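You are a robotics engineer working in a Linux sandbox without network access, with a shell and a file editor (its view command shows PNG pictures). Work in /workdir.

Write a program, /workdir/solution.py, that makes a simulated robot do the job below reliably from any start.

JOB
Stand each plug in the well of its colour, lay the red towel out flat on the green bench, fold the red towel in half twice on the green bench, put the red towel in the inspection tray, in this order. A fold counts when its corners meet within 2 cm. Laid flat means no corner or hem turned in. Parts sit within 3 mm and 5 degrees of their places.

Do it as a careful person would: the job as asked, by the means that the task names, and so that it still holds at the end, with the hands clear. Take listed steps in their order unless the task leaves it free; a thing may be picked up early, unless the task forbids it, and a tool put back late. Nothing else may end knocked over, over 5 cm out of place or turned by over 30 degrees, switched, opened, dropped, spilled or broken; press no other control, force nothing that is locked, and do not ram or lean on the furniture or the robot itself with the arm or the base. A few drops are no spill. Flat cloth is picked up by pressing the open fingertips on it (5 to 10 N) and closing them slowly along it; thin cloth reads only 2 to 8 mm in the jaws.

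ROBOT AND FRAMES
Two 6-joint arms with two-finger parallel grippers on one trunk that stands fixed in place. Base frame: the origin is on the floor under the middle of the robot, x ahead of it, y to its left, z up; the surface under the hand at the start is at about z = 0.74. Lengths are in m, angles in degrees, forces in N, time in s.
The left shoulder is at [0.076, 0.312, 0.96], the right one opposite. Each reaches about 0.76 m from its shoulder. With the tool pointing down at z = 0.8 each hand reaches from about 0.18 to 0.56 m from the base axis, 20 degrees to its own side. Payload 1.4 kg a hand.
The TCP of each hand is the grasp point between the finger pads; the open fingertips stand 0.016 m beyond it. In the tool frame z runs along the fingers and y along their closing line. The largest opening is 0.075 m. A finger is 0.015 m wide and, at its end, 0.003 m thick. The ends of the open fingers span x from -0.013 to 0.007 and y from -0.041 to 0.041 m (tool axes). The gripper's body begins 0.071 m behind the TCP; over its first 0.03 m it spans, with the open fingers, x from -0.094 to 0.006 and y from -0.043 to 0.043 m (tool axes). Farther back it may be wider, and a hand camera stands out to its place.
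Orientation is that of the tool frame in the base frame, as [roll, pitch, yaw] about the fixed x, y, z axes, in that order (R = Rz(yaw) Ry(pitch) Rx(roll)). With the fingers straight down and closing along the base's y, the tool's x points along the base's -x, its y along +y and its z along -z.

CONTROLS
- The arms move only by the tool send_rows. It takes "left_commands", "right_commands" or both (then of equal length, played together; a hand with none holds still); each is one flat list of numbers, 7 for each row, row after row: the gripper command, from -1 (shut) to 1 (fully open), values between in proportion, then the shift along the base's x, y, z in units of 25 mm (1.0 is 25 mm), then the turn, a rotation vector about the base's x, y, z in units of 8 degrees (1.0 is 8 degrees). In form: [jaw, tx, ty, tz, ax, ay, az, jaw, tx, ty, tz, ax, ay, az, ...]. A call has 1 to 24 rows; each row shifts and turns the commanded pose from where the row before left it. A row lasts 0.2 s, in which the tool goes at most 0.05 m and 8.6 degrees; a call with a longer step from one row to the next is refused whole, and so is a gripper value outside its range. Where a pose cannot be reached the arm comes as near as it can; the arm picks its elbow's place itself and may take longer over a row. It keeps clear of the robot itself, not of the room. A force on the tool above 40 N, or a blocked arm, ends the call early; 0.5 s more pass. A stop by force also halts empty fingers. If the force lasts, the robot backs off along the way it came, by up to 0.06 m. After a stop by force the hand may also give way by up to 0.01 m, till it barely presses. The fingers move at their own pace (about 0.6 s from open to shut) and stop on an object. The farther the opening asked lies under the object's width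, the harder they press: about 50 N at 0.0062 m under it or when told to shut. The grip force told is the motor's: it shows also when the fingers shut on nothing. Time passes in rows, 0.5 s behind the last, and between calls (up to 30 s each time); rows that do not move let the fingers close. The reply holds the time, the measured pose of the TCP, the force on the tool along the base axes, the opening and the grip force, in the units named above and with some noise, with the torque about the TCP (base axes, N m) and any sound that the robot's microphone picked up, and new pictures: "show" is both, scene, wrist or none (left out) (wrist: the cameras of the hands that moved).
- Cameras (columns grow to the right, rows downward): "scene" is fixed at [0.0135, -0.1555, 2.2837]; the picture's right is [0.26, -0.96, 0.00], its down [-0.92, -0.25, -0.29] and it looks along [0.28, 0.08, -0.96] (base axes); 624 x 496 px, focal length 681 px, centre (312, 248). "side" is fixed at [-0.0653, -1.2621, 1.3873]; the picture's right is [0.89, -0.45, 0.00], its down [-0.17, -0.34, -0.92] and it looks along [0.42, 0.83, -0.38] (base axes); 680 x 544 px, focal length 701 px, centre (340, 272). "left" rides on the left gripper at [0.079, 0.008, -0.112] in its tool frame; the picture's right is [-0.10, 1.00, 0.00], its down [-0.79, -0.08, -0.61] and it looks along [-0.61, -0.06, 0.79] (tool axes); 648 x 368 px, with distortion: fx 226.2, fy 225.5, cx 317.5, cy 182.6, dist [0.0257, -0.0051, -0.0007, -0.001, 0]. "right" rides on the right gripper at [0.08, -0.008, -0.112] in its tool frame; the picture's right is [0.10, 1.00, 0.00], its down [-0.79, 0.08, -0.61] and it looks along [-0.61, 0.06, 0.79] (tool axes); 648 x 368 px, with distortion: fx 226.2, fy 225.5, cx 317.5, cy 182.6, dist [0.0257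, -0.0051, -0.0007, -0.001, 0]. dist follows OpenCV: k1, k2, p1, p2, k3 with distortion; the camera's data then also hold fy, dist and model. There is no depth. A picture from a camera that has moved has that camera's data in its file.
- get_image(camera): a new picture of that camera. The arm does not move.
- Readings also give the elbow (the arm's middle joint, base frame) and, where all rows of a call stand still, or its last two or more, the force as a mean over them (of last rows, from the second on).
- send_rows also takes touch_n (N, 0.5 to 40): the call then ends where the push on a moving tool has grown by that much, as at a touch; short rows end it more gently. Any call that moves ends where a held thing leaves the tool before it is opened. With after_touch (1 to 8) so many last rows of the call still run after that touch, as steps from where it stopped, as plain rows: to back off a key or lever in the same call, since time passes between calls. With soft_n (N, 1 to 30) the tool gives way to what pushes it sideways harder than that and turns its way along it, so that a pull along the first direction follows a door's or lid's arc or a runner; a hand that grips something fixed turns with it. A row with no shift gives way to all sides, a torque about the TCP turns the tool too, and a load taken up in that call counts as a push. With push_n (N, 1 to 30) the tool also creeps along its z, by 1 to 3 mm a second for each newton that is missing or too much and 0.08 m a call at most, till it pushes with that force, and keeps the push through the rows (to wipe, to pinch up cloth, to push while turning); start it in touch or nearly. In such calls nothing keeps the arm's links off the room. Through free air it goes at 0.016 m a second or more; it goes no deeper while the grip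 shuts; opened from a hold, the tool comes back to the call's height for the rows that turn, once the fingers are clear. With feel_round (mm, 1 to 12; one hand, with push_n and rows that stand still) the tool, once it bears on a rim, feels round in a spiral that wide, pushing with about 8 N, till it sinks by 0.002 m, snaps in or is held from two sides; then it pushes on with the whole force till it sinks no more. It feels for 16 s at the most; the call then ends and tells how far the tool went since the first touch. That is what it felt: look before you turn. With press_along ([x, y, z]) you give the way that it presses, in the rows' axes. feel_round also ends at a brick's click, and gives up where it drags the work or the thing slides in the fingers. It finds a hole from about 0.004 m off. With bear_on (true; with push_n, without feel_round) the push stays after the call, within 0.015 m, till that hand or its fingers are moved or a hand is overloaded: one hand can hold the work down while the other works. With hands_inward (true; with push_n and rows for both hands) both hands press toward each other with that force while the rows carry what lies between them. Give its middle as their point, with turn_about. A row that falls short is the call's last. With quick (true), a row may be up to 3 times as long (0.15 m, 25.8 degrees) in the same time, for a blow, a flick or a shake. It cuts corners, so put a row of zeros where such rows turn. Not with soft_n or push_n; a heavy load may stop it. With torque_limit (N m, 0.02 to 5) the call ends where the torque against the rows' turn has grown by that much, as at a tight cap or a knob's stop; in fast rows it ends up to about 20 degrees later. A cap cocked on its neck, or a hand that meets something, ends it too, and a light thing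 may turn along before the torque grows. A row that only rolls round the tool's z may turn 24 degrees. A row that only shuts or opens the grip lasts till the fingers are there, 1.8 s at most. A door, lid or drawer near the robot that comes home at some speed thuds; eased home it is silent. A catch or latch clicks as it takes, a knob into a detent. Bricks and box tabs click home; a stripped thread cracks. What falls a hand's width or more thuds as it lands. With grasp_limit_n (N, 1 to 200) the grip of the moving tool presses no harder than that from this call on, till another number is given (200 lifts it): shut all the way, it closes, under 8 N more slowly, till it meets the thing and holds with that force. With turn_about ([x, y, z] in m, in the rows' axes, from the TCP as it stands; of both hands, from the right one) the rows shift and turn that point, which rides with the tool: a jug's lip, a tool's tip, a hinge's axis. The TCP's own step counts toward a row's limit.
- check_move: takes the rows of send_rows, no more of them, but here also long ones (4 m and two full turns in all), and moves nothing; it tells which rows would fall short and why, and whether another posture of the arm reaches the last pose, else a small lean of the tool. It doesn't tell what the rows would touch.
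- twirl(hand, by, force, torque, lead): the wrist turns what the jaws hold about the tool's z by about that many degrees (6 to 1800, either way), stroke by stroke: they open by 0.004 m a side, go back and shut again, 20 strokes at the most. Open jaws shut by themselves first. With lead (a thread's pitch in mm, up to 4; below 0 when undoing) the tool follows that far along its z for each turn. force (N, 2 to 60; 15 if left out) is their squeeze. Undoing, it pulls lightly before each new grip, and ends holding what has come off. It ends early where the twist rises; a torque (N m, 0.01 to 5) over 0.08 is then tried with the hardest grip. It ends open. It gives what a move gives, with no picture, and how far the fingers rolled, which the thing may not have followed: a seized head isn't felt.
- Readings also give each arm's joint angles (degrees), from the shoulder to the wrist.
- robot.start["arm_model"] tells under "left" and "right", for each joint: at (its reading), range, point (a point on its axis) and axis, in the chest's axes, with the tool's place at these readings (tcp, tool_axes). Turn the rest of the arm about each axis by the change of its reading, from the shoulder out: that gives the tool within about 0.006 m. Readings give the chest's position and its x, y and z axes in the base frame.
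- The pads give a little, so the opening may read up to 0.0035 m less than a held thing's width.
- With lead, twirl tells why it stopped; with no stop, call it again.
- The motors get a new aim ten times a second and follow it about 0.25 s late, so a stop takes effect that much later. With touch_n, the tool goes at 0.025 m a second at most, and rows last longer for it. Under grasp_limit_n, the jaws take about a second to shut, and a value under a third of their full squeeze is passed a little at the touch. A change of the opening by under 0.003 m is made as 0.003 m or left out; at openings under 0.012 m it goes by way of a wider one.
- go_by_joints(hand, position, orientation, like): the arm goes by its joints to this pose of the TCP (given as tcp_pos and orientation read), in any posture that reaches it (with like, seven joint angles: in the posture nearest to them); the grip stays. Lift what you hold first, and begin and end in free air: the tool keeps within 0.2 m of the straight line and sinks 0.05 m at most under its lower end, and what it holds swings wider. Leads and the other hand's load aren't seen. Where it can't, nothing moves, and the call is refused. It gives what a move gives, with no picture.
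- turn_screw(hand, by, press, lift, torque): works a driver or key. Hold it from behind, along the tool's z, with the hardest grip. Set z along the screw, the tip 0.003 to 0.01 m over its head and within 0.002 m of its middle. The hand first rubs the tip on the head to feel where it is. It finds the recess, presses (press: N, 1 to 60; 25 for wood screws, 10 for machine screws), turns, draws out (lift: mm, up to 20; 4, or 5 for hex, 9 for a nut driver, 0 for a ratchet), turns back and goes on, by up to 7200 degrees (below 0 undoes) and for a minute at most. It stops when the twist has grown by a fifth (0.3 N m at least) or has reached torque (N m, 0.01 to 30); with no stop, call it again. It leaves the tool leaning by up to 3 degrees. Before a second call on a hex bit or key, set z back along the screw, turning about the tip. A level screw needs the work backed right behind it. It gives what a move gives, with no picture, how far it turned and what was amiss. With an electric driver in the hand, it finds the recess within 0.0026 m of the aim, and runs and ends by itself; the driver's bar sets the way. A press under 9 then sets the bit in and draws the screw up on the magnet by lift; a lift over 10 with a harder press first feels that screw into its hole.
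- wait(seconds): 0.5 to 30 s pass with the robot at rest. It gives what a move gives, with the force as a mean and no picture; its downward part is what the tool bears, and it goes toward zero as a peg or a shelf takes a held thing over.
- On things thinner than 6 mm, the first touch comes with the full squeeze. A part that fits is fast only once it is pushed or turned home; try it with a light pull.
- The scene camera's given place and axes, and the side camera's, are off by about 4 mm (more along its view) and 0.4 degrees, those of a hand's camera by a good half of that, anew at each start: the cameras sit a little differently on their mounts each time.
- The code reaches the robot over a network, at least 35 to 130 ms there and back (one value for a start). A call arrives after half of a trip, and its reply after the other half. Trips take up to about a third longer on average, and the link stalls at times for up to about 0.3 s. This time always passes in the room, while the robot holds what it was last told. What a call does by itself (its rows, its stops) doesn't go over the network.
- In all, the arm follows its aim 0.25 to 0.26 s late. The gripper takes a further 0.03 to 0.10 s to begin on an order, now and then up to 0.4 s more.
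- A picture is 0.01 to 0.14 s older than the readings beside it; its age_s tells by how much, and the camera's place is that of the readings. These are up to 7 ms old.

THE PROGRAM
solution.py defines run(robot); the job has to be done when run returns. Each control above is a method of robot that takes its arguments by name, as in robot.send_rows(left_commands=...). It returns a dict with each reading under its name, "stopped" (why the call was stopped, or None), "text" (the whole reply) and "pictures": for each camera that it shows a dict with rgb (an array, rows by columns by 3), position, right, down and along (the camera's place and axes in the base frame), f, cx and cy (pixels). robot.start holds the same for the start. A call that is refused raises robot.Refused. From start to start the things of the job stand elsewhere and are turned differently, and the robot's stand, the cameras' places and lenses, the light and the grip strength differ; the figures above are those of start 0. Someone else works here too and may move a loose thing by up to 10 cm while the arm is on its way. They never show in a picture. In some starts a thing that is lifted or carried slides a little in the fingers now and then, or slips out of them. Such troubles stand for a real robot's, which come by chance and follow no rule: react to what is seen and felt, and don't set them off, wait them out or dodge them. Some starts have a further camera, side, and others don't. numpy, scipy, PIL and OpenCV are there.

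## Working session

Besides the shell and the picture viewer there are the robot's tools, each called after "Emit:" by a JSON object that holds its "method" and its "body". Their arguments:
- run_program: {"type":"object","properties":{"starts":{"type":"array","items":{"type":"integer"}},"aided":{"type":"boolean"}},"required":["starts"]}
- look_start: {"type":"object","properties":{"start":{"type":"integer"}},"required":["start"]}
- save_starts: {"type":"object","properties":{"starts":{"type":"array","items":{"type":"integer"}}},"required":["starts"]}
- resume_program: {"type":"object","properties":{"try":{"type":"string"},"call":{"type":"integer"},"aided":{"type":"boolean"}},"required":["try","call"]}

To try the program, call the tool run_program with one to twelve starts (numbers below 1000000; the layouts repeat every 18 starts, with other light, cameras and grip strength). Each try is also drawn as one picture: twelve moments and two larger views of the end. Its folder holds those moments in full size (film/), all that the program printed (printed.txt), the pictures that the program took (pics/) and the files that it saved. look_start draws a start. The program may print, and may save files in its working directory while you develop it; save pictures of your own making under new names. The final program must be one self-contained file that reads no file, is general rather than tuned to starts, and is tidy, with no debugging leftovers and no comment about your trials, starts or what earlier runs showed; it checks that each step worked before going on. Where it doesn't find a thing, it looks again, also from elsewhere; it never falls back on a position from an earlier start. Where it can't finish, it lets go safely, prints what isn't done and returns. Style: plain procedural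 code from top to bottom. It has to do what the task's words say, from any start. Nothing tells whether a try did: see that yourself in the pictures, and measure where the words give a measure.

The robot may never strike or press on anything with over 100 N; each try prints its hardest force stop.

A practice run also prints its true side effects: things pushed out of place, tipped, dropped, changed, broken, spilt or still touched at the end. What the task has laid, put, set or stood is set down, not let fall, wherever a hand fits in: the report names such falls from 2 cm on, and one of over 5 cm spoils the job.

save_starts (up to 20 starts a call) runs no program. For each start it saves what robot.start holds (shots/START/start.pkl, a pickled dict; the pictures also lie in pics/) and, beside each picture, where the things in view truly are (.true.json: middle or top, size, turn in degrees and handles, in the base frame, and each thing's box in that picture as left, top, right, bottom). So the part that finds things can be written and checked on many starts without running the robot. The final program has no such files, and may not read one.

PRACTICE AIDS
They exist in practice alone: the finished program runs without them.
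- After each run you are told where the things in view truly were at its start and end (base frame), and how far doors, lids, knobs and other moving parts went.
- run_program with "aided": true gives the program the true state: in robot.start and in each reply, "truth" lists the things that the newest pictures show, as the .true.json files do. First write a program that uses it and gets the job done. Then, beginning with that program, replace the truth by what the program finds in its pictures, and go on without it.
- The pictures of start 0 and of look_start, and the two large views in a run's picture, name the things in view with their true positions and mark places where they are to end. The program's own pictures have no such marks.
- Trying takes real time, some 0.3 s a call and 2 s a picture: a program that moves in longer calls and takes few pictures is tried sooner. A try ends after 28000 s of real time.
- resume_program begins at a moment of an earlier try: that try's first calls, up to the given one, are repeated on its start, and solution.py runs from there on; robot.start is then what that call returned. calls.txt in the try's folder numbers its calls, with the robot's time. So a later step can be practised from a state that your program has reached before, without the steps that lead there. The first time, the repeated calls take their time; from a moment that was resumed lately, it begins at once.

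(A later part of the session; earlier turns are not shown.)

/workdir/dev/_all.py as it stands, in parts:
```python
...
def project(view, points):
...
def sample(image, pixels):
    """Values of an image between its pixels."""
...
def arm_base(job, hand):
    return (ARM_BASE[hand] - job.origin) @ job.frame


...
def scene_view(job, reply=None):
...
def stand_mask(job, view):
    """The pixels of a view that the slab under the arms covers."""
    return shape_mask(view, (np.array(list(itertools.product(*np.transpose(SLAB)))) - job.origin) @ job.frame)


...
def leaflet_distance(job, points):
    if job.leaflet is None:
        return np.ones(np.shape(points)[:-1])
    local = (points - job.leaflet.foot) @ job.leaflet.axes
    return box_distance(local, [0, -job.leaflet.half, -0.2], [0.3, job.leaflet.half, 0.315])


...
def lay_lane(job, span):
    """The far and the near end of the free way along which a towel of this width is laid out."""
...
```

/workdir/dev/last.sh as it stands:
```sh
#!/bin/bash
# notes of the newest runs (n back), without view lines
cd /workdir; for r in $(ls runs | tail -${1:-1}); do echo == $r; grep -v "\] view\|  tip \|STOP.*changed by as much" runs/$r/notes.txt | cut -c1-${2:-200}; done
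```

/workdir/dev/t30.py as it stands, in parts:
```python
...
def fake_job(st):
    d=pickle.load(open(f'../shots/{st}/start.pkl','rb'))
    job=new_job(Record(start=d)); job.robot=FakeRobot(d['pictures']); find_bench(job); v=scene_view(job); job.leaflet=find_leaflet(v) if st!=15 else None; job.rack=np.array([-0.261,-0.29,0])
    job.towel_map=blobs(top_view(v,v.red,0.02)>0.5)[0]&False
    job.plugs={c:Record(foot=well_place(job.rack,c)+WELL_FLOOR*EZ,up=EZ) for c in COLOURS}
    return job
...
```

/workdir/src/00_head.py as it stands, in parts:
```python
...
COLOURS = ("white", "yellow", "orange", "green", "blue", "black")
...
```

Emit:
{"method": "resume_program", "body": {"try": "036_start5", "call": 382, "aided": true}}

```text
start 5: the program ran to its end; ended at 705 s after 47 calls; force stops 0; side effects: none; picture: runs/037_start5/film.png
truly, at the start (base frame, m): white setting plug middle [0.359, 0.187, 0.768], turned -33.0 degrees; yellow setting plug middle [0.316, 0.2, 0.768], turned -112.0 degrees; orange setting plug middle [0.542, 0.149, 0.768], turned 27.0 degrees; green setting plug middle [0.463, 0.13, 0.768], turned -95.0 degrees; blue setting plug middle [0.477, 0.247, 0.768], turned -91.0 degrees; black setting plug middle [0.356, 0.131, 0.768], turned -125.0 degrees; red towel middle [0.462, -0.087, 0.76], its own corners [[0.484, -0.096, 0.741], [0.523, -0.2, 0.755], [0.392, -0.033, 0.741], [0.467, 0.024, 0.741]], 21% lying open; green bench top [0.598, -0.18, 0.74], turned -90.0 degrees; inspection tray top [0.497, -0.47, 0.744], turned -90.0 degrees; inspection tray middle [0.458, -0.47, 0.752], turned -90.0 degrees
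truly, at the end (base frame, m): white setting plug middle [0.344, -0.368, 0.776], turned -136.0 degrees; yellow setting plug middle [0.344, -0.408, 0.776], turned -105.0 degrees; orange setting plug middle [0.344, -0.448, 0.776], turned -92.0 degrees; green setting plug middle [0.344, -0.488, 0.776], turned 58.0 degrees; blue setting plug middle [0.344, -0.528, 0.776], turned 134.0 degrees; black setting plug middle [0.344, -0.568, 0.776], turned -46.0 degrees; red towel middle [0.471, 0.008, 0.744], its own corners [[0.421, -0.172, 0.747], [0.415, -0.17, 0.742], [0.414, 0.187, 0.741], [0.415, 0.18, 0.743]], 33% lying open; green bench top [0.598, -0.18, 0.74], turned -90.0 degrees; inspection tray top [0.497, -0.47, 0.744], turned -90.0 degrees
```

```bash
cd /workdir; dev/last.sh 1 190 | grep -v CHECK; python3 dev/tw.py 1 side 5 300
```

```text
== 037_start5
[390] twist right [-0.181  0.179  0.017] F [0.0, 0.2, 7.4] w 0.075 0.2 
[391] TOWEL tw [-0.298  0.035  0.007 -0.29   0.033  0.001 -0.248  0.361  0.001 -0.255  0.359  0.001] open 0.48 top 0.022 sides [0.327 0.01  0.331 0.007]
[392] twist right [-0.187  0.181  0.018] F [1.2, 1.2, 8.4] w 0.075 0.1 
[393] TOWEL tw [-0.312  0.066  0.007 -0.304  0.063  0.001 -0.246  0.361  0.001 -0.253  0.358  0.001] open 0.46 top 0.026 sides [0.298 0.01  0.304 0.008]
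[394] twist right [-0.183  0.188  0.018] F [-4.2, -3.1, 6.5] w 0.075 0.1 
[395] TOWEL tw [-0.314  0.105  0.007 -0.307  0.1    0.001 -0.215  0.367  0.001 -0.221  0.364  0.001] open 0.45 top 0.025 sides [0.275 0.01  0.282 0.007]
[399] TOWEL twist [-0.313  0.106  0.006 -0.306  0.101  0.001 -0.212  0.369  0.001 -0.217  0.365  0.001] open 0.45 top 0.025 sides [0.276 0.01  0.284 0.006]
[400] SHAPE twist 0.438 [172.822 205.588 422.537 219.681] [-49.424 -36.786  39.687  41.74 ] gaps [  9.95  281.771 276.264 284.007 278.598   6.403]
[400] gap 0.1577
[409] pinched left [-0.112  0.326  0.019] F [1.5, 1.0, 8.4] w 0.0031 34.7  [-0.195 -0.944  2.613] [-2.191 -2.826  2.09 ]
[409] pinched right [-0.202  0.074  0.018] F [-0.5, -1.1, 8.3] w 0.0034 35.5  [0.521 0.886 1.131] [3.855 5.158 0.825]
[416]   taut 4 0.2911 [4.822 4.672]
[418] TOWEL hanging [-0.342  0.016  0.096 -0.325  0.014  0.091 -0.326  0.368  0.096 -0.327  0.355  0.1  ] open 0.12 top 0.203 sides [0.339 0.018 0.354 0.014]
[420] TOWEL laid [-0.191  0.015  0.008 -0.189  0.013  0.001 -0.186  0.37   0.001 -0.186  0.362  0.003] open 0.29 top 0.035 sides [0.347 0.008 0.357 0.008]
[420] tips [(array([-0.1  ,  0.329,  0.014]), np.float64(-0.29771084228223993)), (array([-0.102,  0.041,  0.013]), np.float64(0.35192682627932254))]
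[423] TOWEL free [-0.177  0.008  0.007 -0.183  0.01   0.002 -0.184  0.367  0.001 -0.183  0.36   0.003] open 0.33 top 0.025 sides [0.352 0.008 0.357 0.007]
[428] TOWEL g2 [-0.177  0.008  0.007 -0.183  0.01   0.002 -0.184  0.367  0.001 -0.183  0.36   0.003] open 0.33 top 0.025 sides [0.352 0.008 0.357 0.007]
[429] SHAPE g2 0.323 [351.356 109.133 352.083 119.01 ] [4.56  1.589 8.263 9.082] gaps [  8.062 359.118 352.074 357.003 350.001   7.348]
9
```

View /workdir/dev/a.png

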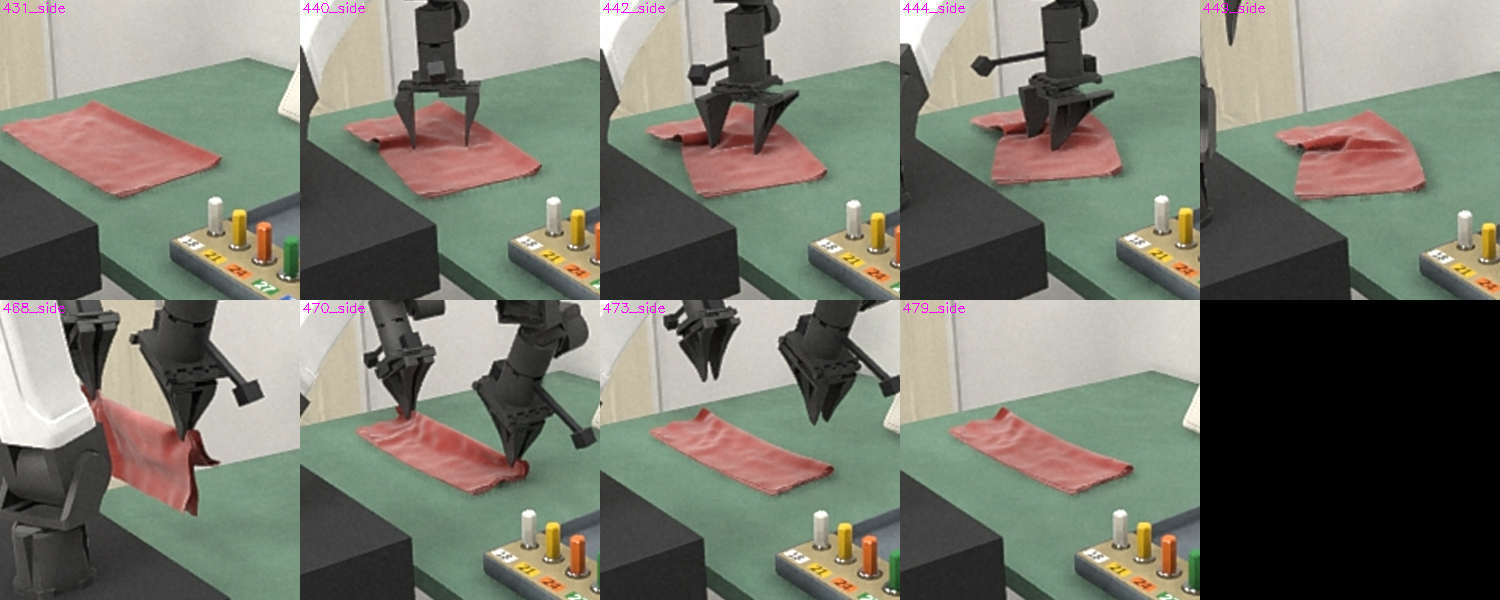

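```bash
cd /workdir; cat dev/t30.py | head -40; cat dev/t37.py; cat dev/lib.py | head -30; grep -n "def ramp" -A4 src/*.py
```

```text
from lib import *
def fake_job(st):
    d=pickle.load(open(f'../shots/{st}/start.pkl','rb'))
    job=new_job(Record(start=d)); job.robot=FakeRobot(d['pictures']); find_bench(job); v=scene_view(job); job.leaflet=find_leaflet(v) if st!=15 else None; job.rack=np.array([-0.261,-0.29,0])
    job.towel_map=blobs(top_view(v,v.red,0.02)>0.5)[0]&False
    job.plugs={c:Record(foot=well_place(job.rack,c)+WELL_FLOOR*EZ,up=EZ) for c in COLOURS}
    return job
if __name__=='__main__':
 for st in (0,6,14,17,4,15):
  job=fake_job(st); print('layout',st,[arm_base(job,h)[:2] for h in HANDS])
  for holder in HANDS:
    c=other_hand(holder)
    for x,y in ((-0.15,0.05),(-0.15,0.15),(-0.05,0.05),(-0.05,0.15),(-0.25,0.1)):
        top=np.array([x,y,0.61]); P=eased(job,holder,*upright(job,holder,top,heading(top-arm_base(job,holder))))
        if P is None: print('  ',holder,x,y,'no hold'); continue
        hb=arm_balls(job,holder,motor_joints(job,holder,*P),0.01); ok=[]
        for yaw in range(-180,180,15):
            R=tool_axes(np.radians(yaw),np.radians(85)); good=99
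            for back,z in ((0.14,0.20),(0.14,0.30),(-0.03,0.15),(-0.03,0.36),(0.06,0.15)):
                q=motor_joints(job,c,np.array([x,y,z])-back*R[:,2],R); b=arm_balls(job,c,q)
                good=min(good,slack(q),1000*room(job,c,q,other=hb),1000*((b[0][:,2]-b[1]).min()))
            if good>3: ok.append((yaw,round(good)))
        print('  ',holder,x,y,'lean',round(np.degrees(np.arccos(-P[1][2,2]))),ok)
from t30 import *
import time,sys
def fake_towel(lo,hi):
    P=map_points().reshape(-1,3); P=P[np.all((P[:,:2]>lo)&(P[:,:2]<hi),1)]; O=P[~np.all((P[:,:2]>lo+0.002)&(P[:,:2]<hi-0.002),1)]
    return Record(points=P,outline=O,middle=P.mean(0),area=len(P)*CELL**2)
def show(job,p):
    if not p: return None
    out=[round(float(p.cost),1),p.stops[-1][:2]]; K=p.keys
    for h in p.holds:
        E=[eased(job,h.hand,*k) for k in K[h.hand]]
        out.append('%s (%.2f,%.2f) yaw %d leans %s'%(h.hand[0],*h.point[:2],np.degrees(wrapped(h.yaw)),[int(np.degrees(np.arccos(min(1,-e[1][2,2])))) for e in E[::2]+E[-1:]]))
    return out
if __name__=='__main__':
  for st in map(int,sys.argv[1:]):
    job=fake_job(st); job.seated=set(COLOURS); far,near=lay_lane(job,0.332); L=0.352; lo=np.array([near[0]-0.012,near[1]-L/2]); T=fake_towel(lo,lo+L); t=time.time()
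    p=plan_first_fold(job,T); print(st,'F1',show(job,p),round(time.time()-t,1)); t=time.time()
    lo=p.stops[-1][:2]-[0.015,L/2]; p=plan_second_fold(job,fake_towel(lo,lo+[L/2,L])); print('    F2',show(job,p),round(time.time()-t,1))
    if p: lo=p.stops[-1][:2]-[L/4,0.015]; print('    TR',show(job,plan_tray(job,fake_towel(lo,lo+[L/2,L/2]))))
import glob, os
_src=''.join(open(f).read() for f in sorted(glob.glob('/workdir/src/*.py')))+open('/workdir/dev/devtools.py').read()
open('/workdir/dev/_all.py','w').write(_src)
from _all import *
import _all, json
np.set_printoptions(suppress=True,linewidth=200,precision=3)
def load_view(path):
    d=pickle.load(open(path,'rb')); v=Record(**d); v.raw=cv2.imdecode(v.png,1); v.rgb=v.raw[...,::-1].astype(np.float32); add_colours(v); v.hidden=cv2.imdecode(v.hid,0).astype(np.float32) if 'hid' in d else np.zeros_like(v.light); v.job=Record(rack=d.get('rack'),leaflet=d.get('leaflet') and Record(**d['leaflet']),frame=v.frame,origin=v.origin); return v
def sheet(ims,cols,path='/workdir/dev/a.png',scale=1):
    h=max(i.shape[0] for i in ims); w=max(i.shape[1] for i in ims); rows=-(-len(ims)//cols)
    out=np.zeros((rows*h,cols*w,3),np.uint8)
    for k,i in enumerate(ims):
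        i=np.clip(i,0,255).astype(np.uint8); i=i if i.ndim==3 else cv2.cvtColor(i,cv2.COLOR_GRAY2BGR)
        out[k//cols*h:k//cols*h+i.shape[0],k%cols*w:k%cols*w+i.shape[1]]=i
    cv2.imwrite(path,out if scale==1 else cv2.resize(out,None,fx=scale,fy=scale,interpolation=cv2.INTER_AREA if scale<1 else cv2.INTER_CUBIC))
def dots(im,uv,col=(255,0,255),r=1):
    for u in np.reshape(uv,(-1,2)):
        if np.all(np.abs(u)<5000): cv2.circle(im,(int(round(u[0])),int(round(u[1]))),r,col,-1)
class FakeRobot:
    def __init__(s,pics): s.pics=pics
    def get_image(s,camera): return {'pictures':s.pics}
src/55_handles.py:5:def ramp(values, zero, one):
src/55_handles.py-6-    return np.clip((values - zero) / (one - zero), 0, 1)
src/55_handles.py-7-
src/55_handles.py-8-
src/55_handles.py-9-def handle_shades(view):
```

```bash
cd /workdir/dev; cat > t40.py <<'E'
from t30 import *
for st in range(18):
    job=fake_job(st); job.seated=set(COLOURS)
    try: far,near=lay_lane(job,0.352)
    except Exception as e: print(st,'no lane'); continue
    xs=np.arange(-0.349,0.2,0.002); v=scene_view(job); sm=stand_mask(job,v).astype(np.float32); out=[]
    for y in (near[1]-0.176,near[1]+0.176):
        P=np.stack([xs,0*xs+y,0*xs],1); vis=sample(sm,project(v,P))<0.5
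        out+=[xs[vis][0],xs[leaflet_distance(job,P)>0.001][-1]]
    print(st,'base',arm_base(job,'left')[:2],'lane',near[:2],far[0].round(3),'visible from / leaflet at',np.array(out),'cam',job.scene.place)
E
python3 t40.py
```

```text
0 base [-0.481  0.33 ] lane [-0.315  0.06 ] 0.075 visible from / leaflet at [-0.349  0.109 -0.349  0.199] cam [-0.53  -0.126  1.552]
1 base [-0.476  0.334] lane [-0.315  0.06 ] 0.06 visible from / leaflet at [-0.349  0.097 -0.349  0.199] cam [ 0.106 -0.064  1.28 ]
2 base [-0.489  0.428] lane [-0.315  0.128] 0.06 visible from / leaflet at [-0.349  0.059 -0.349  0.199] cam [-0.407 -0.054  1.191]
3 base [-0.488  0.329] lane [-0.315  0.06 ] 0.045 visible from / leaflet at [-0.349  0.057 -0.349  0.045] cam [-0.174 -0.148  1.281]
4 base [-0.535  0.485] lane [-0.315  0.185] 0.075 visible from / leaflet at [-0.349  0.113 -0.349  0.199] cam [-0.423  0.049  1.217]
5 base [-0.533  0.487] lane [-0.315  0.187] 0.075 visible from / leaflet at [-0.349  0.115 -0.349  0.199] cam [-0.387  0.046  1.267]
6 base [-0.432  0.376] lane [-0.28   0.076] 0.075 visible from / leaflet at [-0.325  0.113 -0.325  0.199] cam [-0.383 -0.208  1.168]
7 base [-0.538  0.185] lane [-0.315  0.06 ] 0.075 visible from / leaflet at [-0.349  0.115 -0.349  0.091] cam [ 0.025 -0.321  1.171]
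8 base [-0.537  0.385] lane [-0.315  0.085] 0.075 visible from / leaflet at [-0.349  0.089 -0.349  0.199] cam [-0.478  0.117  1.194]
9 base [-0.536  0.277] lane [-0.315  0.06 ] 0.075 visible from / leaflet at [-0.349  0.133 -0.349  0.199] cam [-0.151 -0.057  1.22 ]
10 base [-0.531  0.28 ] lane [-0.315  0.06 ] 0.065 visible from / leaflet at [-0.349  0.075 -0.349  0.199] cam [-0.481 -0.205  1.197]
11 base [-0.531  0.336] lane [-0.315  0.06 ] 0.075 visible from / leaflet at [-0.349  0.147 -0.349  0.115] cam [-0.598  0.162  1.503]
12 base [-0.535  0.38 ] lane [-0.315  0.08 ] 0.075 visible from / leaflet at [-0.349  0.073 -0.349  0.199] cam [-0.44  -0.122  1.244]
13 base [-0.477  0.335] lane [-0.315  0.06 ] 0.065 visible from / leaflet at [-0.349  0.095 -0.349  0.199] cam [-0.533 -0.083  1.498]
14 base [-0.482  0.12 ] lane [-0.315  0.06 ] 0.075 visible from / leaflet at [-0.349  0.113 -0.349  0.199] cam [-0.516 -0.275  1.46 ]
15 base [-0.82   0.283] lane [-0.225  0.07 ] 0.075 visible from / leaflet at [-0.265  0.199 -0.349  0.199] cam [-0.527 -0.099  1.281]
16 base [-0.541  0.388] lane [-0.315  0.088] 0.05 visible from / leaflet at [-0.349  0.063 -0.349  0.199] cam [0.11  0.392 1.185]
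17 base [-0.593  0.427] lane [-0.315  0.127] 0.05 visible from / leaflet at [-0.349  0.049 -0.349  0.199] cam [-0.442  0.016  1.212]
```

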